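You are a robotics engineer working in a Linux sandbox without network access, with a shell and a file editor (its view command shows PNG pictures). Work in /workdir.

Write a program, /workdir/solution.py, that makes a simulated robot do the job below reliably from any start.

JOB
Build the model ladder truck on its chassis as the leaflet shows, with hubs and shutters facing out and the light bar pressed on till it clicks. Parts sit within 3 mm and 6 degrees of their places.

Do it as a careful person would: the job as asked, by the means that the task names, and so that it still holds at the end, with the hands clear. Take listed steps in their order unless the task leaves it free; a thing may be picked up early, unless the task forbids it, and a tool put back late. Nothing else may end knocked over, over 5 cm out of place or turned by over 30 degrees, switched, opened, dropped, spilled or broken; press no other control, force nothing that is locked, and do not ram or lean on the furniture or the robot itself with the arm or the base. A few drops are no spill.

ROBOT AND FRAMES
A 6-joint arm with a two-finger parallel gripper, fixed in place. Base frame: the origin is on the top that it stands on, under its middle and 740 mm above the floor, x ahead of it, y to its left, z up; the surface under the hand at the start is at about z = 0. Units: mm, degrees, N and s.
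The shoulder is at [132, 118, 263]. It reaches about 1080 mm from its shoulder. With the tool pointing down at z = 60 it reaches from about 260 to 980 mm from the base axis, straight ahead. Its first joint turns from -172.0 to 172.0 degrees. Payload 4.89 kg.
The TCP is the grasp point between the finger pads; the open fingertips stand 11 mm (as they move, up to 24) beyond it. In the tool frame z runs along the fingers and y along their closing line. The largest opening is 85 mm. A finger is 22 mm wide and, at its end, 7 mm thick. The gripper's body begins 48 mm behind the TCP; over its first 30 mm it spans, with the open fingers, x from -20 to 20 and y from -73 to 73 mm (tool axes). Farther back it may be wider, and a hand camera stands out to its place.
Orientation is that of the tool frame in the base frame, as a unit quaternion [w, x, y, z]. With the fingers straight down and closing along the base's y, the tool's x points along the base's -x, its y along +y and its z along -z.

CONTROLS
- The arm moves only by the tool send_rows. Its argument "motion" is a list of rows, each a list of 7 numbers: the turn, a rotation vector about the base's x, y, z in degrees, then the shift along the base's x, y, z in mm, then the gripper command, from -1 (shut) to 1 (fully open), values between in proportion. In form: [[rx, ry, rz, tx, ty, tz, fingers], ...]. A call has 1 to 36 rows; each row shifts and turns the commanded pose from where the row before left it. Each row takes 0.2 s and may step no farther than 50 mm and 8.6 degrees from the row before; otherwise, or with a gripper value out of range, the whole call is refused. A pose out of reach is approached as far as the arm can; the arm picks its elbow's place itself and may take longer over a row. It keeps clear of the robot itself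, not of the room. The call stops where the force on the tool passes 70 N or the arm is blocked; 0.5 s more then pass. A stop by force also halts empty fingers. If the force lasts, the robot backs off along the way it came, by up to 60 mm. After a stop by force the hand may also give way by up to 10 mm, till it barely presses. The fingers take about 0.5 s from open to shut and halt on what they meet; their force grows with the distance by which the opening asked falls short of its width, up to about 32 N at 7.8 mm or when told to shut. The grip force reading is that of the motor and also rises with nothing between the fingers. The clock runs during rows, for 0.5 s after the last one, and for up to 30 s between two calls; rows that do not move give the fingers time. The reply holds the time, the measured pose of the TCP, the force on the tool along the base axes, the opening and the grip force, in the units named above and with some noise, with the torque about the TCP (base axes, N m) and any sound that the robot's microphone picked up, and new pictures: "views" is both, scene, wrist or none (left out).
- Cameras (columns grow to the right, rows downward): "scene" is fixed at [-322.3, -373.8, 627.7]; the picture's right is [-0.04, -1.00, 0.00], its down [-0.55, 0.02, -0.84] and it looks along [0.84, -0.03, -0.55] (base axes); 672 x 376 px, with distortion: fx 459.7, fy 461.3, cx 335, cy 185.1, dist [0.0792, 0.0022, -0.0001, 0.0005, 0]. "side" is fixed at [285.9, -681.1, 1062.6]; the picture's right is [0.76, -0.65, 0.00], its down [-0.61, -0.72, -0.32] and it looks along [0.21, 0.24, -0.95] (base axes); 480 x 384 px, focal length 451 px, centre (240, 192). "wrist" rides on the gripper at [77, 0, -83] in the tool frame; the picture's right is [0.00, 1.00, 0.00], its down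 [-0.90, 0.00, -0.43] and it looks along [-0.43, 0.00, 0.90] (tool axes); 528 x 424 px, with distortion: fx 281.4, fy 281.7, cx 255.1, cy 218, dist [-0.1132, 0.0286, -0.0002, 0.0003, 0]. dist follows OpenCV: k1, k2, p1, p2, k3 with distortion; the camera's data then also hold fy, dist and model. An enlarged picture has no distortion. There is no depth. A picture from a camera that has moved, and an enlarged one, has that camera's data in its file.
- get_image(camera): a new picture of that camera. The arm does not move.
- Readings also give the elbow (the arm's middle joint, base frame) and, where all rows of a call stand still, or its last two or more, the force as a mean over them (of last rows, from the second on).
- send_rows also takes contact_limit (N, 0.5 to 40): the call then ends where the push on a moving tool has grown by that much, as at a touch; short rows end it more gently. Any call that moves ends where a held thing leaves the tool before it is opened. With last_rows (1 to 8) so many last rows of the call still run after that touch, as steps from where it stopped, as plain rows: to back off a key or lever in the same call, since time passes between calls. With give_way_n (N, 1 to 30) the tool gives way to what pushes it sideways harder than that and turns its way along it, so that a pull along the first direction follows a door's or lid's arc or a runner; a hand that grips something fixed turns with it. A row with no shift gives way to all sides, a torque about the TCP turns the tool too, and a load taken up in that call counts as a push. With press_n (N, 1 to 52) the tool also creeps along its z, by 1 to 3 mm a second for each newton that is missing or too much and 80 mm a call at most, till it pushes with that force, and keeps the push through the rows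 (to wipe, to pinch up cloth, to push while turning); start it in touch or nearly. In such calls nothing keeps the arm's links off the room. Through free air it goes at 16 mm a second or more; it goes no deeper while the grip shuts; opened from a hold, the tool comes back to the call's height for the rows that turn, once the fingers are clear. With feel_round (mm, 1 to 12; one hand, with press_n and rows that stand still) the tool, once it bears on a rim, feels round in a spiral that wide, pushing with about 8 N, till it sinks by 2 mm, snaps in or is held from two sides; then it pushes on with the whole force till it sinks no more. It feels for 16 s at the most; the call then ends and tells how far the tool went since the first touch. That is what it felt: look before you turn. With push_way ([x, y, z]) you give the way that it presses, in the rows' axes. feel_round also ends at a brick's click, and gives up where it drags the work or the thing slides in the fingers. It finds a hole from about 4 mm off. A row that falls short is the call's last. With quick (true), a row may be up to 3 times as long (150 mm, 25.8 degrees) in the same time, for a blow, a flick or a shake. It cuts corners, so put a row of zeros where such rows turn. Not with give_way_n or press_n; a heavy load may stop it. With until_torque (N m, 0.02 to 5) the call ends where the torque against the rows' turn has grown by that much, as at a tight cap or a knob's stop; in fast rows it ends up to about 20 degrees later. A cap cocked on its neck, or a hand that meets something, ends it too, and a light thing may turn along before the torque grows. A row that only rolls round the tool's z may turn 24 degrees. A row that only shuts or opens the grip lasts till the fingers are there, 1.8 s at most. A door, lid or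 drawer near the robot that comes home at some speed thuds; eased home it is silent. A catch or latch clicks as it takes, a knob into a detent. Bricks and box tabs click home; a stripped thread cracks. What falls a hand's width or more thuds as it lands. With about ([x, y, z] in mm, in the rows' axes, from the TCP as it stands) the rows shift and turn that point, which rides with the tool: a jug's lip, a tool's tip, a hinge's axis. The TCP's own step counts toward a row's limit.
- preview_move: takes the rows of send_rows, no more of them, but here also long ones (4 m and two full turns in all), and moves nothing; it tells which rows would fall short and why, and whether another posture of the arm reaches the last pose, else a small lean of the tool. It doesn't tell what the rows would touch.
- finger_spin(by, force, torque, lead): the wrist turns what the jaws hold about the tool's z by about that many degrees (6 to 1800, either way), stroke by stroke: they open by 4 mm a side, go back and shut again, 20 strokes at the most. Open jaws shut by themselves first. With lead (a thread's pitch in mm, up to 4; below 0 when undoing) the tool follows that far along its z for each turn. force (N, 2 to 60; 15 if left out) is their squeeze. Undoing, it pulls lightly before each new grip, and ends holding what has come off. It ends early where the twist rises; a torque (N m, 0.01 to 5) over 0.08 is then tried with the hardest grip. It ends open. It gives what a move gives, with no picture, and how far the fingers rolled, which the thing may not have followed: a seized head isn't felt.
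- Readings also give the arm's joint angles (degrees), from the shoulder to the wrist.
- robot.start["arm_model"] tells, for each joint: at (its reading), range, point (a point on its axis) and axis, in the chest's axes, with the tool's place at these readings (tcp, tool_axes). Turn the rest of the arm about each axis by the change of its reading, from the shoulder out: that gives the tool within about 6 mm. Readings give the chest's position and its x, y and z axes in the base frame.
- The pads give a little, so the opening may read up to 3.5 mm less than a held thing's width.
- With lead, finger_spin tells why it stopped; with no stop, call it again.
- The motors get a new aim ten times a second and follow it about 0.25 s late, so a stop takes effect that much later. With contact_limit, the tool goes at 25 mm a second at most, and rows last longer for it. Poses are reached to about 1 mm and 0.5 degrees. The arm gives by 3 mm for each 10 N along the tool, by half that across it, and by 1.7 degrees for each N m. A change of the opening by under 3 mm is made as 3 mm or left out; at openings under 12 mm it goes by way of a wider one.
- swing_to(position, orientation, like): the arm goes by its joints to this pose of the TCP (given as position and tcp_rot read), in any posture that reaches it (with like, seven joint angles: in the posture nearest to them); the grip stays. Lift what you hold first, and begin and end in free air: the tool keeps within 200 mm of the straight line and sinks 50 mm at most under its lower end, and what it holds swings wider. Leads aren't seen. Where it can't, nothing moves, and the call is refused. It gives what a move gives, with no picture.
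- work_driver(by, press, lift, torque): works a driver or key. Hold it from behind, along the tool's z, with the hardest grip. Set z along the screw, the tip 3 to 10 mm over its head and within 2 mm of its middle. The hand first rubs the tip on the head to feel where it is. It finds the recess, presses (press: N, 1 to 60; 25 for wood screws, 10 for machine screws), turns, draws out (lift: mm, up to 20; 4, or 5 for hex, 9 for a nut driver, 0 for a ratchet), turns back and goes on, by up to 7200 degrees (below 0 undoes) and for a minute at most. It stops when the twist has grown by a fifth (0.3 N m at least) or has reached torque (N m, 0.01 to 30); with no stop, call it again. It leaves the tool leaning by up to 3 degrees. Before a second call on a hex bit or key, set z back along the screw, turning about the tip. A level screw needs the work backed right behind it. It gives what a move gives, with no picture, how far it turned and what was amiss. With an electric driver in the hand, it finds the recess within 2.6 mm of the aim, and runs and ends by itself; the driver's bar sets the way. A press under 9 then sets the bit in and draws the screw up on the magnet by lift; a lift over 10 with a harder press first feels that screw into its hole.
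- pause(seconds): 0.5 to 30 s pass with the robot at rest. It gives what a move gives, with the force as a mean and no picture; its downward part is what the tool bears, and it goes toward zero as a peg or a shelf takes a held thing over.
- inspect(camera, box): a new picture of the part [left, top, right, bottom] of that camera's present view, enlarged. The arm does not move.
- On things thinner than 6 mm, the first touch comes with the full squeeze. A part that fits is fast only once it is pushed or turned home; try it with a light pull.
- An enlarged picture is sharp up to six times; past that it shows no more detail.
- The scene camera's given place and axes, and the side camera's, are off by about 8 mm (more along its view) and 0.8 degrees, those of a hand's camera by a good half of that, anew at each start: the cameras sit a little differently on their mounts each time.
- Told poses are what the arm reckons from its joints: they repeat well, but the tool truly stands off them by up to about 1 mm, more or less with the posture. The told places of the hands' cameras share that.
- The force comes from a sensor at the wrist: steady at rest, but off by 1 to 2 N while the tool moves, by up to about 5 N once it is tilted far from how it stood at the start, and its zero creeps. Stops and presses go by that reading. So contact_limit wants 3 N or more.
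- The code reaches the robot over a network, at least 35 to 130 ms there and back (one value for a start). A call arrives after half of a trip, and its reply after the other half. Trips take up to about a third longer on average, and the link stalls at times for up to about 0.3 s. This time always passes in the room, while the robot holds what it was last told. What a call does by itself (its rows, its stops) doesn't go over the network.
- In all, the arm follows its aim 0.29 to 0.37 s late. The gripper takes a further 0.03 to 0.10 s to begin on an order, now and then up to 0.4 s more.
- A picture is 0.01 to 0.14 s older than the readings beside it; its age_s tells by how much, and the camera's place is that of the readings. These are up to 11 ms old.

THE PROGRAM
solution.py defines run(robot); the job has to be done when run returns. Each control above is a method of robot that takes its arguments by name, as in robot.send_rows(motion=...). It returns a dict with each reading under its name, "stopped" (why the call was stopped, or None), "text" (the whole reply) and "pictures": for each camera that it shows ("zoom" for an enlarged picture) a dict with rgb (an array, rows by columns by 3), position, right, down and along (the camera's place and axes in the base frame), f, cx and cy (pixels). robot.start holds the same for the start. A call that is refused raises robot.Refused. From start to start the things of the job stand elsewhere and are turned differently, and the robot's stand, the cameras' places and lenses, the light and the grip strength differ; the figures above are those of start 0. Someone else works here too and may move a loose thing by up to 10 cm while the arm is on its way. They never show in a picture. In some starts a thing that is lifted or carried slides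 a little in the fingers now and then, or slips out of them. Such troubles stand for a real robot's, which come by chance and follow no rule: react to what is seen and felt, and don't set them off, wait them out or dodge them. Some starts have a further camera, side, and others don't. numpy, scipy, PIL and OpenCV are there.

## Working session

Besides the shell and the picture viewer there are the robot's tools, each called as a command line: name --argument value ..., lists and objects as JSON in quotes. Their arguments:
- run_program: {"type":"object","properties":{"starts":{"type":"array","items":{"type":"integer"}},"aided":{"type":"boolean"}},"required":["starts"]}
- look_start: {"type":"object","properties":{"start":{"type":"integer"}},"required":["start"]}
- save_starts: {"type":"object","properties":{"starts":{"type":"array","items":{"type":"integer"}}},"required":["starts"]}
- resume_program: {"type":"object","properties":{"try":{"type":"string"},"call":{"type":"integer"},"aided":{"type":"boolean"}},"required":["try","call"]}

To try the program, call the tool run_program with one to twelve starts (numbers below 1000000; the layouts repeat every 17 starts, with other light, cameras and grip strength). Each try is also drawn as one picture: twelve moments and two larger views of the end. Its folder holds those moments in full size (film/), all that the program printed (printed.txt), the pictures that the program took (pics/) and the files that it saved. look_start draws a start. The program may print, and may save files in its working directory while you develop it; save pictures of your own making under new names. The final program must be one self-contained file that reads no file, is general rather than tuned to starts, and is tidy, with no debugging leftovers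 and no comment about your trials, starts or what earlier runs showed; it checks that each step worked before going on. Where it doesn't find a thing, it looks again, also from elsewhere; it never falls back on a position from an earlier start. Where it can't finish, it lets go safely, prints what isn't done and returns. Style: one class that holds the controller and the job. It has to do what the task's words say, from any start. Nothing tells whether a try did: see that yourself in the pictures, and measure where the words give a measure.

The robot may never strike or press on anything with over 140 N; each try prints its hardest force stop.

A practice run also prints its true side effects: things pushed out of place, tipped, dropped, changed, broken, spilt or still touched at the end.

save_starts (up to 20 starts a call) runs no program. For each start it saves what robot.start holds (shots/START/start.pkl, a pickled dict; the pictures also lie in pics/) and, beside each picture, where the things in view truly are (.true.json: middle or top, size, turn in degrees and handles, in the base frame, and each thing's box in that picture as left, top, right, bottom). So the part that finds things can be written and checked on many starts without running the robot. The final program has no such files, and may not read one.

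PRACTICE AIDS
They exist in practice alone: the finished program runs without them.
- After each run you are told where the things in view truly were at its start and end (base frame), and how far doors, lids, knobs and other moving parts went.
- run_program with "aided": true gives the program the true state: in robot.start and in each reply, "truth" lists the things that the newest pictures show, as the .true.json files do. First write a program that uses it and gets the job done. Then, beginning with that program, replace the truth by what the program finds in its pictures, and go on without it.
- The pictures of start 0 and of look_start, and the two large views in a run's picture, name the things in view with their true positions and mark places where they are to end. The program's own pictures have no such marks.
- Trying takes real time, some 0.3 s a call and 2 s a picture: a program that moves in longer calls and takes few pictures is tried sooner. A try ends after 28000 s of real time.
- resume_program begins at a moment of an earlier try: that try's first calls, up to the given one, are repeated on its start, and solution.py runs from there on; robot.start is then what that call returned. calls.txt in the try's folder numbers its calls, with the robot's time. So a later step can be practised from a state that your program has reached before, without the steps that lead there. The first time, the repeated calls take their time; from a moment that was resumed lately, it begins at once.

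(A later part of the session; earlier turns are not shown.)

```bash
cd /workdir && sed -n 330,720p solution.py
```

```text
    before, middle, after = contrast[:, :-2], contrast[:, 1:-1], contrast[:, 2:]
    peaks = np.where((middle >= before) & (middle > after) & (middle > 1.5), middle, 0)
    best = np.argsort(-peaks, 1)[:, :count]
    before, middle, after, height = (np.take_along_axis(c, best, 1) for c in (before, middle, after, peaks))
    offset = best - reach + 0.5 * (after - before) / np.maximum(2 * middle - before - after, 1e-6) * (height > 0)
    return offset, height ** 2 / (height ** 2 + 6.0 ** 2) * (height / np.maximum(height[:, :1], 1e-6)) ** 0.5


def match_edges(view, model, T, reach, spacing, others=()):
    """Pair the model's visible edges with candidates in the picture."""
    match = visible_edges(view, model, T, spacing, others)
    match.view = view
    if len(match.local):
        pixels = project(view, apply(T, match.local))[0]
        offset, match.weight = find_edges(view, pixels, match.normal, reach)
        match.found = np.sum(pixels * match.normal, 1)[:, None] + offset
    return match


def edge_errors(match, points, tolerance):
    """Error (pixels), weight and the error's gradient for each matched point."""
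    view = match.view
    pixels, depth = project(view, points)
    error = match.found - np.sum(pixels * match.normal, 1)[:, None]
    weight = match.weight * np.exp(-0.5 * (error / tolerance) ** 2)
    total = weight.sum(1)
    error = np.sum(weight * error, 1) / np.maximum(total, 1e-12)
    lateral = np.sum((pixels - view.centre) * match.normal, 1)
    gradient = np.c_[view.f * match.normal, -lateral] / depth[:, None] @ view.camera[:3, :3].T
    return error, total / (total + 0.15), gradient


# ---------------------------------------------------------------- the kit
# Each part has its origin in the middle of its underside; mounted, its x points to the truck's rear.

COLOURS = 10
BLACK, SILVER, WHITE, RED, BLUE, YELLOW, TAN, GREY, CHROME, RUBBER = range(COLOURS)
SIDES = (1, -1)
FRONT_AXLE, REAR_AXLE = -72.0, 52.0
FACES = [np.eye(3), turn("x", 90), turn("x", -90), turn("y", 90), turn("y", -90), turn("x", 180)]


def spans(*extents):
    return np.array([sorted(s) if np.ndim(s) else (-s, s) for s in extents], float)


def blocks(*extents):
    """Boxes for clearance checks; the rows of each are its middle, half size and three axes."""
    limits = [spans(*e) for e in extents]
    return np.array([np.vstack([s.mean(1), np.ptp(s, axis=1) / 2, np.eye(3)]) for s in limits])


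def distinct(rotations, alike):
    """Those of the rotations that lay a part on different sides."""
    kept = []
    for R in rotations:
        if not any(R[2] @ T[:3, :3] @ other[2] > 0.99 for T in alike for other in kept):
            kept.append(R)
    return kept


def tumbles(bulk):
    """The quarter and half turns that leave the outline of a part's largest block much the same."""
    middle, half = bulk[np.prod(bulk[:, 1], axis=1).argmax(), :2]
    rotations = [turn("z", yaw) @ face for face in FACES for yaw in (0, 90, 180, 270)][1:]
    return [pose(middle - R @ middle, R) for R in rotations if np.abs(np.abs(R) @ half - half).max() < 2.6]


def kind(model, extents, holds=(), alike=(), **details):
    """A kind of part: its looks, its bulk, the pairs of faces to hold it by, the turns that leave it alike."""
    record = Record(model=model, bulk=blocks(*extents), alike=[np.eye(4), *alike],
                    holds=[Record(axis="xyz".index(axis), patch=spans(*patch)) for axis, *patch in holds],
                    entry=6.0, way=np.array([0.0, 0.0, -1.0]), let_go=0.0, squeeze=5.3, snaps=False, mistakes=[])
    record.faces, record.tumbles = distinct(FACES, record.alike), tumbles(record.bulk)
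    record.stance = np.ptp(record.holds[0].patch[1]) - 9 if holds else 0.0
    vars(record).update(details)
    return record


def about(axis, *angles, point=(0, 0, 0)):
    return [pose(point - turn(axis, a) @ point, turn(axis, a)) for a in angles]


def chassis_kind():
    base, frame, nose = (145, 55, (0, 14)), ((-102, 110), 17, (23.5, 44)), ((-121, -100), 17, (23.5, 30))
    outriggers = [((x - 9, x + 9), (17 * k, 29 * k), (28, 44)) for x in (5, 99) for k in SIDES]
    pegs = [(x, 0, 44) for x in (-88, -56, 17, 87)]
    pegs += [(x, y * k, z) for x, y, z in [(-24, 10, 44), (5, 22.3, 44), (99, 22.3, 44), (-112, 11, 30)] for k in SIDES]
    axles = [(x, k) for x in (FRONT_AXLE, REAR_AXLE) for k in SIDES]
    model = shape(box(*base, GREY, 0.5), box(145, (-49.8, -46.6), (14, 14.05), YELLOW),
                  box(145, (46.6, 49.8), (14, 14.05), WHITE),
                  *[box(*e, BLACK, 0.5) for e in [frame, nose, *outriggers]], *[peg(*p, SILVER) for p in pegs],
                  *[peg(x, 17 * k, 29, SILVER, height=10.6, rotation=turn("x", -90 * k)) for x, k in axles])
    studs = [((x - 2.5, x + 2.5), (y - 2.5, y + 2.5), (z, z + 6)) for x, y, z in pegs]
    stubs = [((x - 2.5, x + 2.5), (17 * k, 27.6 * k), (26.5, 31.5)) for x, k in axles]
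    return kind(model, [base, frame, nose, *outriggers, *studs, *stubs], mistakes=about("z", 180))


def wheel_kind():
    axle = pose((0, 0, 14), turn("x", 90))
    model = shape(lathe([(12.7, -6.5), (14, -5.2), (14, 5.2), (12.7, 6.5)], RUBBER, axle, 32),
                  lathe([(9, 6.5), (9, 6.6)], CHROME, axle), lathe([(3.8, 6.6), (3.8, 7)], CHROME, axle))
    return kind(model, [(14, 6.5, (0, 28))], [("x", 14, 5.2, (9, 19))],
                about("y", *range(15, 360, 15), point=np.array([0, 0, 14])),
                mistakes=about("z", 180), way=np.array([0.0, 1.0, 0.0]), entry=10.0)


def cradle_kind():
    walls = [(17.3, (7.2 * k, 12.15 * k), (0, 5.8)) for k in SIDES]
    walls += [((12.3 * k, 17.3 * k), 12.15, (0, 5.8)) for k in SIDES]
    return kind(shape(*[box(*e, TAN) for e in walls]), [(17.3, 12.15, (0, 5.8))], alike=about("z", 180))


def bumper_kind():
    outline = [(9, -29), (9, 29), (-4, 29), (-9, 23), (-9, -23), (-4, -29)]
    model = shape(prism(outline, (0, 12), SILVER, 0.3), peg(0, -20, 12, SILVER, 2.0, chamfer=1.1))
    return kind(model, [(9, 29, (0, 12)), (2, (-22, -18), (12, 18))],
                [("y", (-4, 9), 29, (0, 12)), ("x", 9, 23, (0, 12))], mistakes=about("z", 180))


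def floor_kind():
    plate, step, dash = (30, 29, (0, 3)), (26.5, 25.3, (3, 8.6)), ((-24, -19), 22, (8.6, 20.2))
    seats = [e for x in (0.3, 22.2) for e in [((x - 14, x), 21, (8.6, 14.6)), ((x - 4, x), 21, (14.6, 29))]]
    model = shape(box(*plate, GREY, 0.3), box(*step, GREY, 0.7), box(*dash, BLACK, 1.0),
                  *[box(*e, TAN, 1.0) for e in seats])
    return kind(model, [plate, step, dash, ((-13.7, 22.2), 21, (8.6, 29))],
                [("y", *step), ("x", *step), ("y", *plate)], mistakes=about("z", 90, 180, 270), stance=20.0)


def shell_kind():
    walls = [((27.1, 30), 29, (0, 38)), ((-30, -27.1), 29, (0, 18.7)), ((-30, -27.1), 29, (33, 38))]
    for k in SIDES:
        y = (26.1 * k, 29 * k)
        walls += [(30, y, (0, 18.7)), (30, y, (33, 38)), ((-30, -27.1), (25 * k, 29 * k), (0, 38))]
        walls += [(x, y, (0, 38)) for x in [(-30, -24.2), (-1, 3.8), (24.2, 30)]]
    model = shape(*[box(*e, RED) for e in walls], box((-30.3, -30), 14, (1.3, 14.5), SILVER),
                  *[box(29.8, (29 * k, 29.05 * k), (1.8, 5), WHITE) for k in SIDES])
    body = (30, 29, (0, 38))
    return kind(model, [body], [("y", *body), ("x", *body)], mistakes=about("z", 90, 180, 270))


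def bell_kind():
    profile = [(8.7, 0), (8.7, 1), (6.2, 5), (5.6, 8.4), (5.6, 12.8), (3.7, 16.3)]
    model = shape(*[lathe(profile[i:i + 2], YELLOW) for i in range(5)], lathe([(1.85, 16.3), (1.85, 18.3)], YELLOW))
    return kind(model, [(6.5, 8.7, (0, 6.5)), (8.7, 5.6, (0, 6.5)), (5.6, 5.6, (6.5, 18.3))],
                [("y", 2.5, 5.6, (8, 13)), ("y", 2, 8.7, (-1, 2))], about("z", *range(15, 360, 15)),
                faces=[np.eye(3), turn("y", 104), turn("y", -104)])


def roof_kind():
    plug, slab = (26.5, 25.4, (0, 4.3)), (30, 29, (4.3, 11.3))
    model = shape(box(*plug, WHITE, 0.5), box(*slab, WHITE, 2.0), *[peg(-19, 14 * k, 11.3, WHITE) for k in SIDES])
    return kind(model, [plug, slab, ((-21.5, -16.5), 16.5, (11.3, 17.3))], [("y", *slab), ("x", *slab)],
                mistakes=about("z", 90, 180, 270))


def house_kind():
    body = (16, 29, (0, 36))
    model = shape(box(*body, SILVER, 0.3), *[peg(0, 9 * k, 36, SILVER, chamfer=1.1) for k in SIDES],
                  *[box(14, (29 * k, 29.05 * k), (2, 34), BLACK) for k in SIDES])
    return kind(model, [body, (2.5, 11.5, (36, 42))], [("y", *body), ("x", *body)], about("z", 180))


def tank_kind():
    body = (58, 15, (0, 28))
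    model = shape(box(*body, BLUE, 0.3), *[peg(35 * k, 0, 28, BLUE, chamfer=1.1) for k in SIDES])
    return kind(model, [body, *[((32.5 * k, 37.5 * k), 2.5, (28, 34)) for k in SIDES]],
                [("y", *body), ("z", *body)], about("z", 180), squeeze=3.8)


def locker_kind():
    body = (58, 6.7, (0, 28))
    shutters = [box((x - 18, x + 18), (-6.9, -6.7), (2, 26), SILVER) for x in (-38, 0, 38)]
    handles = [box((x - 5.6, x + 5.6), (-7.0, -6.9), (4.5, 6.2), BLACK) for x in (-38, 0, 38)]
    holes = [lathe([(2.9, -0.02), (2.9, 0)], BLACK, pose((47 * k, 0, 0)), 12) for k in SIDES]
    model = shape(box(*body, RED, 0.3), *shutters, *handles, *holes)
    return kind(model, [body], [("y", *body), ("z", *body)], mistakes=about("z", 180), let_go=4.0)


def deck_kind():
    body = (58, 29, (0, 9))
    model = shape(box(*body, SILVER, 0.3), peg(32, 0, 9, SILVER, 4.0, chamfer=1.1))
    return kind(model, [body, ((28, 36), 4, (9, 15))], [("y", *body), ("z", *body)], mistakes=about("z", 180))


def rest_kind():
    ears = [(6.5, (14.5 * k, 18 * k), (19, 27)) for k in SIDES]
    model = shape(box(6.5, 18, (0, 19), BLACK, 0.5), *[box(*e, BLACK, 0.7) for e in ears])
    return kind(model, [(6.5, 18, (0, 19)), *ears], [("y", 6.5, 18, (0, 27)), ("x", 6.5, 18, (0, 19))], about("z", 180))


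def pivot_kind():
    solids = [lathe([(21, 0), (21, 8)], YELLOW, sides=32), box(12, 18, (8, 17.8), YELLOW, 0.6)]
    for k in SIDES:
        solids.append(box(12, (14.5 * k, 18 * k), (17.8, 20), YELLOW, 0.3))
        for j in SIDES:
            outline = [(2.5 * j, 17.8), (12 * j, 17.8), (12 * j, 29.7), (3.7 * j, 29.7), (2.5 * j, 27.7)][::j]
            solids.append(prism(outline, (14.5 * k, 18 * k), YELLOW, 0.5, pose(rotation=turn("x", 90))))
    upright = (12, 18, (8, 29.7))
    holds = [("y", *upright), ("x", *upright), ("y", 3, 21, (0, 8)), ("x", 21, 3, (0, 8))]
    faces = [np.eye(3), turn("x", 180), turn("x", 98), turn("y", 110)]
    return kind(shape(*solids), [(21, 21, (0, 8)), upright], holds, about("z", 180), faces=faces,
                mistakes=about("z", *range(30, 180, 30)))


def lower_ladder_kind():
    body = (84.3, 13.65, (0, 9.3))
    solids = [box(84.3, (10.75 * k, 13.65 * k), (0, 9.3), WHITE, 0.4) for k in SIDES]
    solids += [box((81.2 * k, 84.3 * k), 13.65, (0, 9.3), WHITE, 0.4) for k in SIDES]
    solids += [box((x - 1.5, x + 1.5), 10.75, (0, 2), WHITE) for x in np.linspace(-70, 70, 12)]
    solids += [lathe([(2, 0), (2, 5)], SILVER, pose((72.2, 13.65 * k, 4.6), turn("x", -90 * k)), 12) for k in SIDES]
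    return kind(shape(*solids), [body, ((70.2, 74.2), 18.6, (2.6, 6.6))], [("y", *body), ("z", *body)],
                mistakes=about("z", 180) + [pose((12.7 * k, 0, 0)) for k in SIDES], entry=12.0)


def upper_ladder_kind():
    body = (80.3, 10.05, (0, 14.2))
    solids = [box(80.3, (7.65 * k, 10.05 * k), (0, 14.2), SILVER, 0.4) for k in SIDES]
    solids += [box((x - 1.35, x + 1.35), 7.65, (0, 1.8), SILVER) for x in np.linspace(-79, 79, 13)]
    return kind(shape(*solids), [body], [("y", *body), ("z", *body)], about("z", 180),
                mistakes=[pose((13.2 * k, 0, 0)) for k in SIDES], entry=9.0)


def bar_kind():
    body = (6.4, 24, (0, 13))
    model = shape(box(6.4, 24, (0, 8.2), BLACK, 0.4), box(6.4, 6, (8.2, 13), WHITE, 1.2),
                  *[box(6.4, (6 * k, 24 * k), (8.2, 13), RED, 1.2) for k in SIDES])
    return kind(model, [body], [("y", *body), ("x", *body)], about("z", 180), snaps=True, stance=0.0)


KIT = {"chassis": chassis_kind(), "cradle": cradle_kind(), "wheel": wheel_kind(), "bumper": bumper_kind(),
       "cab floor": floor_kind(), "bell": bell_kind(), "cab shell": shell_kind(), "cab roof": roof_kind(),
       "pump house": house_kind(), "tank": tank_kind(), "locker": locker_kind(), "deck": deck_kind(),
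       "ladder rest": rest_kind(), "pivot": pivot_kind(), "lower ladder": lower_ladder_kind(),
       "light bar": bar_kind(), "upper ladder": upper_ladder_kind()}
KIT["cradled wheel"] = kind(shape(*KIT["wheel"].model.solids, *KIT["cradle"].model.solids), [(17.3, 12.15, (0, 28))],
                            mistakes=about("z", 180))

# The leaflet's steps in their order: the part, its place and turn on the chassis, and the part that bears it.
STEPS = [Record(name=name, place=pose(at, turn("z", yaw)), host=host) for name, at, yaw, host in [
    ("wheel", (FRONT_AXLE, -24, 15), 0, None), ("wheel", (REAR_AXLE, -24, 15), 0, None),
    ("wheel", (FRONT_AXLE, 24, 15), 180, None), ("wheel", (REAR_AXLE, 24, 15), 180, None),
    ("bumper", (-112, 0, 30), 0, None), ("cab floor", (-72, 0, 44), 0, None),
    ("bell", (-112, -20, 42), 0, "bumper"), ("cab shell", (-72, 0, 47), 0, "cab floor"),
    ("cab roof", (-72, 0, 81), 0, "cab shell"), ("pump house", (-24, 0, 44), 0, None), ("tank", (52, 0, 44), 0, None),
    ("locker", (52, 22.3, 44), 180, None), ("locker", (52, -22.3, 44), 0, None), ("deck", (52, 0, 72), 0, "tank"),
    ("ladder rest", (-24, 0, 80), 0, "pump house"), ("pivot", (84, 0, 81), 0, "deck"),
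    ("lower ladder", (11.8, 0, 99), 0, None), ("light bar", (-91, 0, 92.3), 0, "cab roof"),
    ("upper ladder", (11.8, 0, 101), 0, "lower ladder")]]

# Parts are searched for in this order, so that the plain ones cannot be mistaken for the small ones.
SEARCH_ORDER = ["deck", "cab roof", "pump house", "tank", "locker", "cab shell", "cab floor", "lower ladder",
                "upper ladder", "pivot", "wheel", "bumper", "light bar", "bell", "ladder rest"]

MAT_SIZE = np.array([760.0, 330.0, 9.0])


# ---------------------------------------------------------------- the arm and its hand

DOWN = np.diag([-1.0, 1.0, -1.0])
DOWNWARD = np.array([0.0, 0.0, -1.0])
FULL_OPENING = 85.0
BASE_AXIS, SHOULDER_HEIGHT, ARM_OFFSET = np.array([60.0, 0.0, 0.0]), 263.0, 134.0
UPPER_ARM, FOREARM, WRIST_LINK, TOOL_LENGTH, ROLL_LIMIT = 425.0, 392.0, 100.0, 242.0, 173.0


def tip_reach(opening):
    """How far the fingertips stand beyond the TCP."""
    return np.interp(opening, [0, 14, 30, 44, 58, 70, 85], [24.2, 24.4, 23.6, 22.1, 19.6, 16.3, 11.1])


def wrist_of(T):
    """The wrist's place, from the first joint's axis, for one tool pose or a stack of them."""
    return T[..., :3, 3] - TOOL_LENGTH * T[..., :3, 2] - BASE_AXIS


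def cramped(T, refused):
    """A cost for having the wrist near the robot's body; inf near a pose that the arm has refused."""
    wrist = wrist_of(T)
    cost = (np.maximum(340 - np.hypot(wrist[..., 0], wrist[..., 1]), 0) / 50) ** 2
    for other in refused:
        cost = np.where(np.linalg.norm(wrist - wrist_of(other), axis=-1) < 35, np.inf, cost)
    return cost


def wrist_links(T):
    """For tool poses: the first joint's angle (radians), the level axes along and across the arm, the wrist link's
    direction and the place where that link starts, from the first joint's axis."""
    wrist = wrist_of(T)
    radius = np.hypot(wrist[..., 0], wrist[..., 1])
    swing = np.arctan2(wrist[..., 1], wrist[..., 0]) - np.arcsin(ARM_OFFSET / np.maximum(radius, ARM_OFFSET))
    forward = np.stack([np.cos(swing), np.sin(swing), np.zeros_like(swing)], -1)
    across = np.cross([0, 0, 1], forward)
    link = unit(np.cross(T[..., :3, 2], across))
    return swing, forward, across, link, wrist - WRIST_LINK * link


def posture(T):
    """Reach to spare (mm), first and last joint angle (degrees) for one tool pose or a stack of them."""
    swing, forward, _, link, joint = wrist_links(T)
    out = np.sum(joint * forward, -1)
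    spare = np.minimum(UPPER_ARM + FOREARM - np.hypot(out, joint[..., 2] - SHOULDER_HEIGHT), out - 70)
    roll = np.arctan2(np.sum(np.cross(-link, T[..., :3, 0]) * T[..., :3, 2], -1), np.sum(-link * T[..., :3, 0], -1))
    return spare, np.degrees(swing), np.degrees(roll)


def arm_bulk(T):
    """Boxes round the wrist's two housings and the forearm, for one tool pose or a stack of them."""
    _, _, across, link, joint = wrist_links(T)
    back = [0, 0, SHOULDER_HEIGHT] + ARM_OFFSET * across - joint
    span = np.linalg.norm(back, axis=-1, keepdims=True)
    bend = np.arccos(np.clip((FOREARM ** 2 + span ** 2 - UPPER_ARM ** 2) / (2 * FOREARM * span), -1, 1))
    along = (np.cos(bend) * back + np.sin(bend) * np.cross(across, back)) / span
    members = [(joint + 22 * link, (80, 44, 44), link), (joint - 95 * across, (56, 98, 56), link),
               (joint - 127 * across + FOREARM / 2 * along, (FOREARM / 2, 50, 50), along)]
    return np.stack([np.stack(np.broadcast_arrays(BASE_AXIS + middle, half, axis, across, np.cross(axis, across)), -2)
                     for middle, half, axis in members], -3)


def reachable(T, spare=4.0):
    left, _, roll = posture(T)
    return (left > spare) & (np.abs(roll) < ROLL_LIMIT)


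def lean_and_yaw(T):
    """The tool's lean (a rotation vector) and its yaw, counted on as the wrist joint does."""
    lean = turn_between(DOWNWARD, T[:3, 2])
    yaw = heading(cv2.Rodrigues(lean)[0].T @ -T[:3, 0])
    _, swing, roll = posture(T)
    return lean, swing - roll + wrapped(yaw - swing + roll)


def between(A, B, step, angle):
    """Poses from A to B, both included, along a straight line and within the wrist's range."""
    (lean_a, yaw_a), (lean_b, yaw_b) = lean_and_yaw(A), lean_and_yaw(B)
    turning = abs(yaw_b - yaw_a) + np.degrees(np.linalg.norm(lean_b - lean_a))
    count = int(max(1, np.ceil(apart(A, B)[0] / step), np.ceil(turning / angle)))
    return np.array([pose(A[:3, 3] + s * (B[:3, 3] - A[:3, 3]), cv2.Rodrigues(lean_a + s * (lean_b - lean_a))[0]
                          @ turn("z", yaw_a + s * (yaw_b - yaw_a)) @ DOWN) for s in np.linspace(0, 1, count + 1)])


def helix(start, way, length, radius, pitch=1.8, twist=0.0):
    """Poses that advance along a direction while circling and twisting about it, and end on its line."""
    count = int(np.ceil(6 * length / pitch))
    aside = radius * unit(np.cross(way, [0.3, 0.5, 0.8]))
    path = [nudged(start, np.r_[way * np.radians(twist) * np.sin(0.45 * k),
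                                way * length * k / count + turn(way, 60 * k) @ aside]) for k in range(1, count)]
    return path + [shifted(start, way * length)]


def steps_along(path):
    """The turns (degrees) and shifts from each pose of a path to the next."""
    steps = [difference(B, A) for A, B in zip(path, path[1:])]
    return [[*np.degrees(s[:3]).tolist(), *s[3:].tolist()] for s in steps]


def finger_extents(narrow, wide, margin=0.0):
    """The room that the fingers take between two openings."""
    inner, tip = narrow / 2 - margin, tip_reach(narrow) + margin
    return [(half + margin, (k * inner, k * (wide / 2 + thick + margin)), (tip - high, tip - low))
            for k in SIDES for half, thick, low, high in [(11, 7.5, 0, 20), (11, 13, 20, 37), (17, 32, 37, 62)]]


def hand_bulk(narrow, wide):
    """The fingers, gripper body, camera and wrist, in the tool frame."""
    return blocks(*finger_extents(narrow, wide), (20, 73, (-78, tip_reach(narrow) - 60)), (38, 45, (-150, -70)),
                  ((30, 100), 18, (-115, -76)), ((-58, -30), 20, (-105, -60)), (55, 55, (-300, -150)))


def finger_shape(opening):
    """What the hand hides from its camera."""
    extents = [*finger_extents(opening, opening, 0.8), (20, 40, (-78, -48)), (38, 45, (-150, -70))]
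    return shape(*[box(*e, BLACK) for e in extents])


# ---------------------------------------------------------------- clearances

def moved(T, boxes):
    """Boxes carried by a pose, or by each of a stack of poses."""
    result = boxes @ np.swapaxes(T[..., None, :3, :3], -1, -2)
    result[..., 0, :] += T[..., None, :3, 3]
    result[..., 1, :] = boxes[..., 1, :]
    return result


def with_arm(T, boxes):
    """Boxes carried by the tool, together with the arm behind it."""
    return np.concatenate([moved(T, boxes), arm_bulk(T)], -3)


def box_gaps(a, b):
```

```bash
cd /workdir && cp solution.py dev/final_v1.txt
```

```text
(no output)
```

run_program --starts '[3401,3403,3405,3408,3409,3410]' --aided false

```text
start 3401: the program ran to its end; ended at 1472 s after 905 calls; force stops 0; side effects: none; picture: runs/037_start3401/film.png
truly, at the start (base frame, mm): model truck chassis middle [590.0, -358.0, 34.0], turned -45.0 degrees; model wheel middle [450.0, -364.0, 23.0], turned -45.0 degrees; model wheel middle [494.0, -408.0, 23.0], turned -45.0 degrees; model wheel middle [538.0, -452.0, 23.0], turned -45.0 degrees; model wheel middle [582.0, -496.0, 23.0], turned -45.0 degrees; silver bumper middle [447.0, -215.0, 18.0], turned -23.0 degrees; cab floor middle [409.0, -93.0, 24.0], turned -95.0 degrees; red cab shell middle [271.0, -155.0, 28.0], turned -153.0 degrees; white cab roof middle [336.0, -231.0, 18.0], turned 115.0 degrees; silver pump house middle [409.0, -287.0, 30.0], turned -45.0 degrees; blue water tank middle [848.0, -508.0, 26.0], turned -9.0 degrees; red side locker middle [784.0, -586.0, 23.0], turned -33.0 degrees; red side locker middle [712.0, -508.0, 23.0], turned 41.0 degrees; silver top deck middle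 [667.0, -627.0, 17.0], turned -45.0 degrees; yellow ladder pivot middle [559.0, -623.0, 24.0], turned -4.0 degrees; black ladder rest middle [346.0, -321.0, 22.0], turned -42.0 degrees
truly, at the end (base frame, mm): model truck chassis middle [590.0, -358.0, 34.0], turned -45.0 degrees; model wheel middle [522.0, -324.0, 37.0], turned -45.0 degrees; model wheel middle [556.0, -291.0, 37.0], turned 135.0 degrees; model wheel middle [609.0, -412.0, 37.0], turned 135.0 degrees; model wheel middle [644.0, -378.0, 37.0], turned -45.0 degrees; silver bumper middle [511.0, -279.0, 48.0], turned -45.0 degrees; cab floor middle [539.0, -307.0, 68.0], turned -45.0 degrees; red cab shell middle [539.0, -307.0, 75.0], turned -45.0 degrees; white cab roof middle [539.0, -307.0, 99.0], turned -45.0 degrees; silver pump house middle [573.0, -341.0, 74.0], turned 135.0 degrees; blue water tank middle [627.0, -395.0, 70.0], turned -45.0 degrees; red side locker middle [784.0, -586.0, 23.0], turned -34.0 degrees; red side locker middle [770.0, -399.0, 7.0], turned 135.0 degrees; silver top deck middle [667.0, -627.0, 17.0], turned -45.0 degrees; yellow ladder pivot middle [559.0, -623.0, 24.0], turned -4.0 degrees; black ladder rest middle [347.0, -321.0, 22.0], turned -42.0 degrees
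At the locker: the locker has slipped out of the fingers.
Stopped: the locker could not be mounted.
Not mounted: locker, locker, deck, ladder rest, pivot, lower ladder, light bar, upper ladder.

start 3403: the program ran to its end; ended at 1331 s after 873 calls; force stops 0; side effects: none; picture: runs/037_start3403/film.png
truly, at the start (base frame, mm): model truck chassis middle [590.0, -428.0, 34.0], turned -45.0 degrees; model wheel middle [450.0, -435.0, 23.0], turned -45.0 degrees; model wheel middle [494.0, -479.0, 23.0], turned -45.0 degrees; model wheel middle [538.0, -522.0, 23.0], turned -45.0 degrees; model wheel middle [582.0, -566.0, 23.0], turned -45.0 degrees; silver bumper middle [419.0, -266.0, 18.0], turned -137.0 degrees; cab floor middle [470.0, -176.0, 22.0], turned -74.0 degrees; red cab shell middle [192.0, -352.0, 28.0], turned 49.0 degrees; white cab roof middle [251.0, -288.0, 18.0], turned 64.0 degrees; silver pump house middle [378.0, -139.0, 30.0], turned 135.0 degrees; blue water tank middle [791.0, -574.0, 26.0], turned -45.0 degrees; red side locker middle [827.0, -655.0, 23.0], turned -131.0 degrees; red side locker middle [716.0, -648.0, 23.0], turned -45.0 degrees; silver top deck middle [708.0, -783.0, 17.0], turned 176.0 degrees; yellow ladder pivot middle [649.0, -692.0, 24.0], turned 165.0 degrees; black ladder rest middle [494.0, -663.0, 22.0], turned -136.0 degrees
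truly, at the end (base frame, mm): model truck chassis middle [590.0, -428.0, 34.0], turned -45.0 degrees; model wheel middle [522.0, -394.0, 37.0], turned -45.0 degrees; model wheel middle [556.0, -361.0, 37.0], turned 135.0 degrees; model wheel middle [610.0, -482.0, 37.0], turned 135.0 degrees; model wheel middle [643.0, -449.0, 37.0], turned -45.0 degrees; silver bumper middle [511.0, -349.0, 48.0], turned -44.0 degrees; cab floor middle [539.0, -377.0, 68.0], turned -45.0 degrees; red cab shell middle [539.0, -377.0, 75.0], turned -45.0 degrees; white cab roof middle [539.0, -378.0, 99.0], turned -45.0 degrees; silver pump house middle [573.0, -412.0, 74.0], turned 135.0 degrees; blue water tank middle [626.0, -465.0, 70.0], turned -45.0 degrees; red side locker middle [611.0, -481.0, 67.0], turned -45.0 degrees; red side locker middle [642.0, -449.0, 67.0], turned 135.0 degrees; silver top deck middle [626.0, -465.0, 89.0], turned -45.0 degrees; yellow ladder pivot middle [649.0, -487.0, 105.0], turned 135.0 degrees; black ladder rest middle [573.0, -411.0, 102.0], turned -46.0 degrees
The truck is built.

start 3405: the program ran to its end; ended at 1329 s after 893 calls; force stops 0; side effects: none; picture: runs/037_start3405/film.png
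truly, at the start (base frame, mm): model truck chassis middle [590.0, -428.0, 34.0], turned -45.0 degrees; model wheel middle [450.0, -435.0, 23.0], turned -45.0 degrees; model wheel middle [494.0, -479.0, 23.0], turned -45.0 degrees; model wheel middle [538.0, -522.0, 23.0], turned -45.0 degrees; model wheel middle [582.0, -566.0, 23.0], turned -45.0 degrees; silver bumper middle [366.0, -434.0, 18.0], turned 8.0 degrees; cab floor middle [380.0, -180.0, 24.0], turned 173.0 degrees; red cab shell middle [393.0, -321.0, 28.0], turned -10.0 degrees; white cab roof middle [217.0, -357.0, 18.0], turned -29.0 degrees; silver pump house middle [472.0, -269.0, 30.0], turned -103.0 degrees; blue water tank middle [878.0, -590.0, 25.0], turned -179.0 degrees; red side locker middle [750.0, -614.0, 23.0], turned -45.0 degrees; red side locker middle [746.0, -672.0, 23.0], turned -30.0 degrees; silver top deck middle [675.0, -781.0, 17.0], turned 165.0 degrees; yellow ladder pivot middle [529.0, -653.0, 24.0], turned 155.0 degrees; black ladder rest middle [340.0, -491.0, 22.0], turned -32.0 degrees
truly, at the end (base frame, mm): model truck chassis middle [590.0, -428.0, 34.0], turned -45.0 degrees; model wheel middle [522.0, -394.0, 37.0], turned -45.0 degrees; model wheel middle [556.0, -360.0, 37.0], turned 135.0 degrees; model wheel middle [610.0, -482.0, 37.0], turned 135.0 degrees; model wheel middle [643.0, -449.0, 37.0], turned -45.0 degrees; silver bumper middle [511.0, -349.0, 48.0], turned -44.0 degrees; cab floor middle [539.0, -378.0, 68.0], turned -45.0 degrees; red cab shell middle [539.0, -378.0, 75.0], turned -45.0 degrees; white cab roof middle [539.0, -378.0, 99.0], turned -45.0 degrees; silver pump house middle [573.0, -411.0, 74.0], turned 134.0 degrees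; blue water tank middle [626.0, -465.0, 70.0], turned -45.0 degrees; red side locker middle [642.0, -449.0, 67.0], turned 135.0 degrees; red side locker middle [611.0, -481.0, 67.0], turned -45.0 degrees; silver top deck middle [626.0, -465.0, 89.0], turned -45.0 degrees; yellow ladder pivot middle [648.0, -487.0, 105.0], turned 134.0 degrees; black ladder rest middle [573.0, -411.0, 102.0], turned -46.0 degrees
The truck is built.

start 3408: the program ran to its end; ended at 1534 s after 1025 calls; force stops 0; side effects: none; picture: runs/037_start3408/film.png
truly, at the start (base frame, mm): model truck chassis middle [519.0, -358.0, 34.0], turned -45.0 degrees; model wheel middle [380.0, -364.0, 23.0], turned -45.0 degrees; model wheel middle [424.0, -408.0, 23.0], turned -45.0 degrees; model wheel middle [467.0, -452.0, 23.0], turned -45.0 degrees; model wheel middle [511.0, -496.0, 23.0], turned -45.0 degrees; silver bumper middle [405.0, -210.0, 18.0], turned -45.0 degrees; cab floor middle [313.0, -257.0, 24.0], turned 100.0 degrees; red cab shell middle [181.0, -294.0, 28.0], turned 26.0 degrees; white cab roof middle [247.0, -354.0, 18.0], turned 131.0 degrees; silver pump house middle [243.0, -79.0, 28.0], turned 44.0 degrees; blue water tank middle [664.0, -491.0, 26.0], turned 22.0 degrees; red side locker middle [767.0, -588.0, 23.0], turned -145.0 degrees; red side locker middle [591.0, -543.0, 23.0], turned 137.0 degrees; silver top deck middle [596.0, -627.0, 17.0], turned -45.0 degrees; yellow ladder pivot middle [550.0, -706.0, 24.0], turned 69.0 degrees; black ladder rest middle [245.0, -152.0, 22.0], turned -48.0 degrees
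truly, at the end (base frame, mm): model truck chassis middle [519.0, -358.0, 34.0], turned -45.0 degrees; model wheel middle [451.0, -324.0, 37.0], turned -45.0 degrees; model wheel middle [485.0, -290.0, 37.0], turned 135.0 degrees; model wheel middle [539.0, -411.0, 37.0], turned 135.0 degrees; model wheel middle [573.0, -378.0, 37.0], turned -45.0 degrees; silver bumper middle [441.0, -279.0, 48.0], turned -45.0 degrees; cab floor middle [468.0, -307.0, 68.0], turned -46.0 degrees; red cab shell middle [468.0, -307.0, 75.0], turned -46.0 degrees; white cab roof middle [468.0, -307.0, 99.0], turned -46.0 degrees; silver pump house middle [502.0, -341.0, 74.0], turned 136.0 degrees; blue water tank middle [555.0, -395.0, 70.0], turned -45.0 degrees; red side locker middle [540.0, -410.0, 67.0], turned -45.0 degrees; red side locker middle [572.0, -379.0, 67.0], turned 135.0 degrees; silver top deck middle [555.0, -395.0, 89.0], turned -45.0 degrees; yellow ladder pivot middle [578.0, -418.0, 105.0], turned -45.0 degrees; black ladder rest middle [502.0, -340.0, 102.0], turned -45.0 degrees
At the light bar: the light bar has slipped out of the fingers.
The truck is built.

start 3409: the program ran to its end; ended at 1423 s after 956 calls; force stops 0; side effects: none; picture: runs/037_start3409/film.png
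truly, at the start (base frame, mm): model truck chassis middle [590.0, -358.0, 34.0], turned -45.0 degrees; model wheel middle [450.0, -364.0, 23.0], turned -45.0 degrees; model wheel middle [494.0, -408.0, 23.0], turned -45.0 degrees; model wheel middle [538.0, -452.0, 23.0], turned -45.0 degrees; model wheel middle [582.0, -496.0, 23.0], turned -45.0 degrees; silver bumper middle [429.0, -250.0, 18.0], turned -79.0 degrees; cab floor middle [416.0, -161.0, 24.0], turned -45.0 degrees; red cab shell middle [365.0, -90.0, 28.0], turned 141.0 degrees; white cab roof middle [320.0, -271.0, 18.0], turned 137.0 degrees; silver pump house middle [363.0, -212.0, 30.0], turned -95.0 degrees; blue water tank middle [839.0, -517.0, 26.0], turned 154.0 degrees; red side locker middle [750.0, -544.0, 23.0], turned -45.0 degrees; red side locker middle [699.0, -560.0, 23.0], turned 157.0 degrees; silver top deck middle [695.0, -708.0, 17.0], turned -77.0 degrees; yellow ladder pivot middle [638.0, -587.0, 24.0], turned 43.0 degrees; black ladder rest middle [370.0, -378.0, 22.0], turned 44.0 degrees
truly, at the end (base frame, mm): model truck chassis middle [590.0, -358.0, 34.0], turned -45.0 degrees; model wheel middle [522.0, -323.0, 37.0], turned -45.0 degrees; model wheel middle [556.0, -290.0, 37.0], turned 135.0 degrees; model wheel middle [610.0, -411.0, 37.0], turned 135.0 degrees; model wheel middle [643.0, -378.0, 37.0], turned -45.0 degrees; silver bumper middle [511.0, -278.0, 48.0], turned -45.0 degrees; cab floor middle [539.0, -307.0, 68.0], turned -45.0 degrees; red cab shell middle [539.0, -307.0, 75.0], turned -45.0 degrees; white cab roof middle [540.0, -307.0, 99.0], turned -45.0 degrees; silver pump house middle [573.0, -341.0, 74.0], turned 134.0 degrees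; blue water tank middle [627.0, -394.0, 70.0], turned 135.0 degrees; red side locker middle [611.0, -410.0, 67.0], turned -45.0 degrees; red side locker middle [643.0, -379.0, 67.0], turned 135.0 degrees; silver top deck middle [627.0, -394.0, 89.0], turned -45.0 degrees; yellow ladder pivot middle [649.0, -417.0, 105.0], turned -45.0 degrees; black ladder rest middle [573.0, -341.0, 102.0], turned 134.0 degrees
The truck is built.

start 3410: the program ran to its end; ended at 1736 s after 1160 calls; force stops 0; side effects: none; picture: runs/037_start3410/film.png
truly, at the start (base frame, mm): model truck chassis middle [661.0, -428.0, 34.0], turned -45.0 degrees; model wheel middle [521.0, -435.0, 23.0], turned -45.0 degrees; model wheel middle [565.0, -479.0, 23.0], turned -45.0 degrees; model wheel middle [609.0, -522.0, 23.0], turned -45.0 degrees; model wheel middle [653.0, -566.0, 23.0], turned -45.0 degrees; silver bumper middle [443.0, -336.0, 18.0], turned 135.0 degrees; cab floor middle [503.0, -274.0, 24.0], turned -55.0 degrees; red cab shell middle [399.0, -293.0, 28.0], turned -134.0 degrees; white cab roof middle [339.0, -386.0, 18.0], turned -104.0 degrees; silver pump house middle [397.0, -484.0, 30.0], turned 48.0 degrees; blue water tank middle [729.0, -653.0, 26.0], turned -49.0 degrees; red side locker middle [821.0, -614.0, 23.0], turned -45.0 degrees; red side locker middle [787.0, -648.0, 23.0], turned -45.0 degrees; silver top deck middle [747.0, -785.0, 17.0], turned -60.0 degrees; yellow ladder pivot middle [606.0, -689.0, 24.0], turned -47.0 degrees; black ladder rest middle [307.0, -303.0, 22.0], turned -160.0 degrees
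truly, at the end (base frame, mm): model truck chassis middle [661.0, -428.0, 34.0], turned -45.0 degrees; model wheel middle [592.0, -395.0, 37.0], turned -45.0 degrees; model wheel middle [626.0, -361.0, 37.0], turned 135.0 degrees; model wheel middle [680.0, -482.0, 37.0], turned 135.0 degrees; model wheel middle [714.0, -448.0, 37.0], turned -45.0 degrees; silver bumper middle [581.0, -349.0, 48.0], turned -45.0 degrees; cab floor middle [610.0, -378.0, 68.0], turned -45.0 degrees; red cab shell middle [609.0, -378.0, 75.0], turned -45.0 degrees; white cab roof middle [609.0, -378.0, 99.0], turned -45.0 degrees; silver pump house middle [643.0, -411.0, 74.0], turned -45.0 degrees; blue water tank middle [697.0, -465.0, 70.0], turned -45.0 degrees; red side locker middle [713.0, -449.0, 67.0], turned 135.0 degrees; red side locker middle [681.0, -481.0, 67.0], turned -45.0 degrees; silver top deck middle [697.0, -465.0, 89.0], turned -45.0 degrees; yellow ladder pivot middle [719.0, -488.0, 105.0], turned -45.0 degrees; black ladder rest middle [643.0, -411.0, 102.0], turned 135.0 degrees
At the bell: the bell has slipped out of the fingers.
At the locker: the locker has slipped out of the fingers.
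At the locker: the locker has slipped out of the fingers.
At the pivot: the pivot has slipped out of the fingers.
The truck is built.
```

```bash
cd /workdir; cd runs/037_start3401; ls pics | wc -l; ls pics | grep png | tail -5; head -3 calls.txt | cut -c1-300; grep -n "left the tool" calls.txt | cut -c1-200; sed -n '640,700p' calls.txt | cut -c1-170
```

```text
430
931_zoom.png
934_zoom.png
946_zoom.png
950_zoom.png
953_zoom.png
1 0.2 s preview_move
2 3.1 s send_rows
3 3.1 s inspect
640 932.7 s preview_move
641 939.6 s send_rows
642 939.7 s inspect
643 958.2 s send_rows
644 958.3 s preview_move
645 966.2 s send_rows
646 967.1 s send_rows
647 969.9 s send_rows
648 971.2 s send_rows
649 972.4 s send_rows
650 976.1 s send_rows
651 977.0 s send_rows
652 979.2 s send_rows
653 979.4 s preview_move
654 981.2 s send_rows
655 981.3 s inspect
656 981.4 s preview_move
657 983.6 s send_rows
658 983.6 s inspect
659 983.8 s preview_move
660 986.7 s send_rows
661 986.8 s inspect
662 991.8 s preview_move
663 996.0 s send_rows
664 996.0 s inspect
665 1002.7 s preview_move
666 1005.3 s send_rows
667 1005.3 s inspect
668 1005.4 s preview_move
669 1006.8 s send_rows
670 1006.8 s inspect
671 1007.0 s preview_move
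672 1008.1 s send_rows
673 1008.1 s inspect
674 1008.3 s preview_move
675 1009.4 s send_rows
676 1009.4 s inspect
677 1009.6 s preview_move
678 1010.7 s send_rows
679 1010.7 s inspect
680 1010.9 s preview_move
681 1012.2 s send_rows
682 1012.3 s inspect
683 1012.4 s preview_move
684 1013.5 s send_rows
685 1013.6 s inspect
686 1013.7 s preview_move
687 1015.0 s send_rows
688 1015.1 s inspect
689 1015.2 s preview_move
690 1016.3 s send_rows
691 1016.4 s inspect
692 1042.1 s preview_move
693 1044.7 s send_rows
694 1044.7 s inspect
695 1044.9 s preview_move
696 1052.2 s send_rows
697 1052.2 s inspect
698 1052.4 s preview_move
699 1055.5 s send_rows
700 1055.5 s inspect
```

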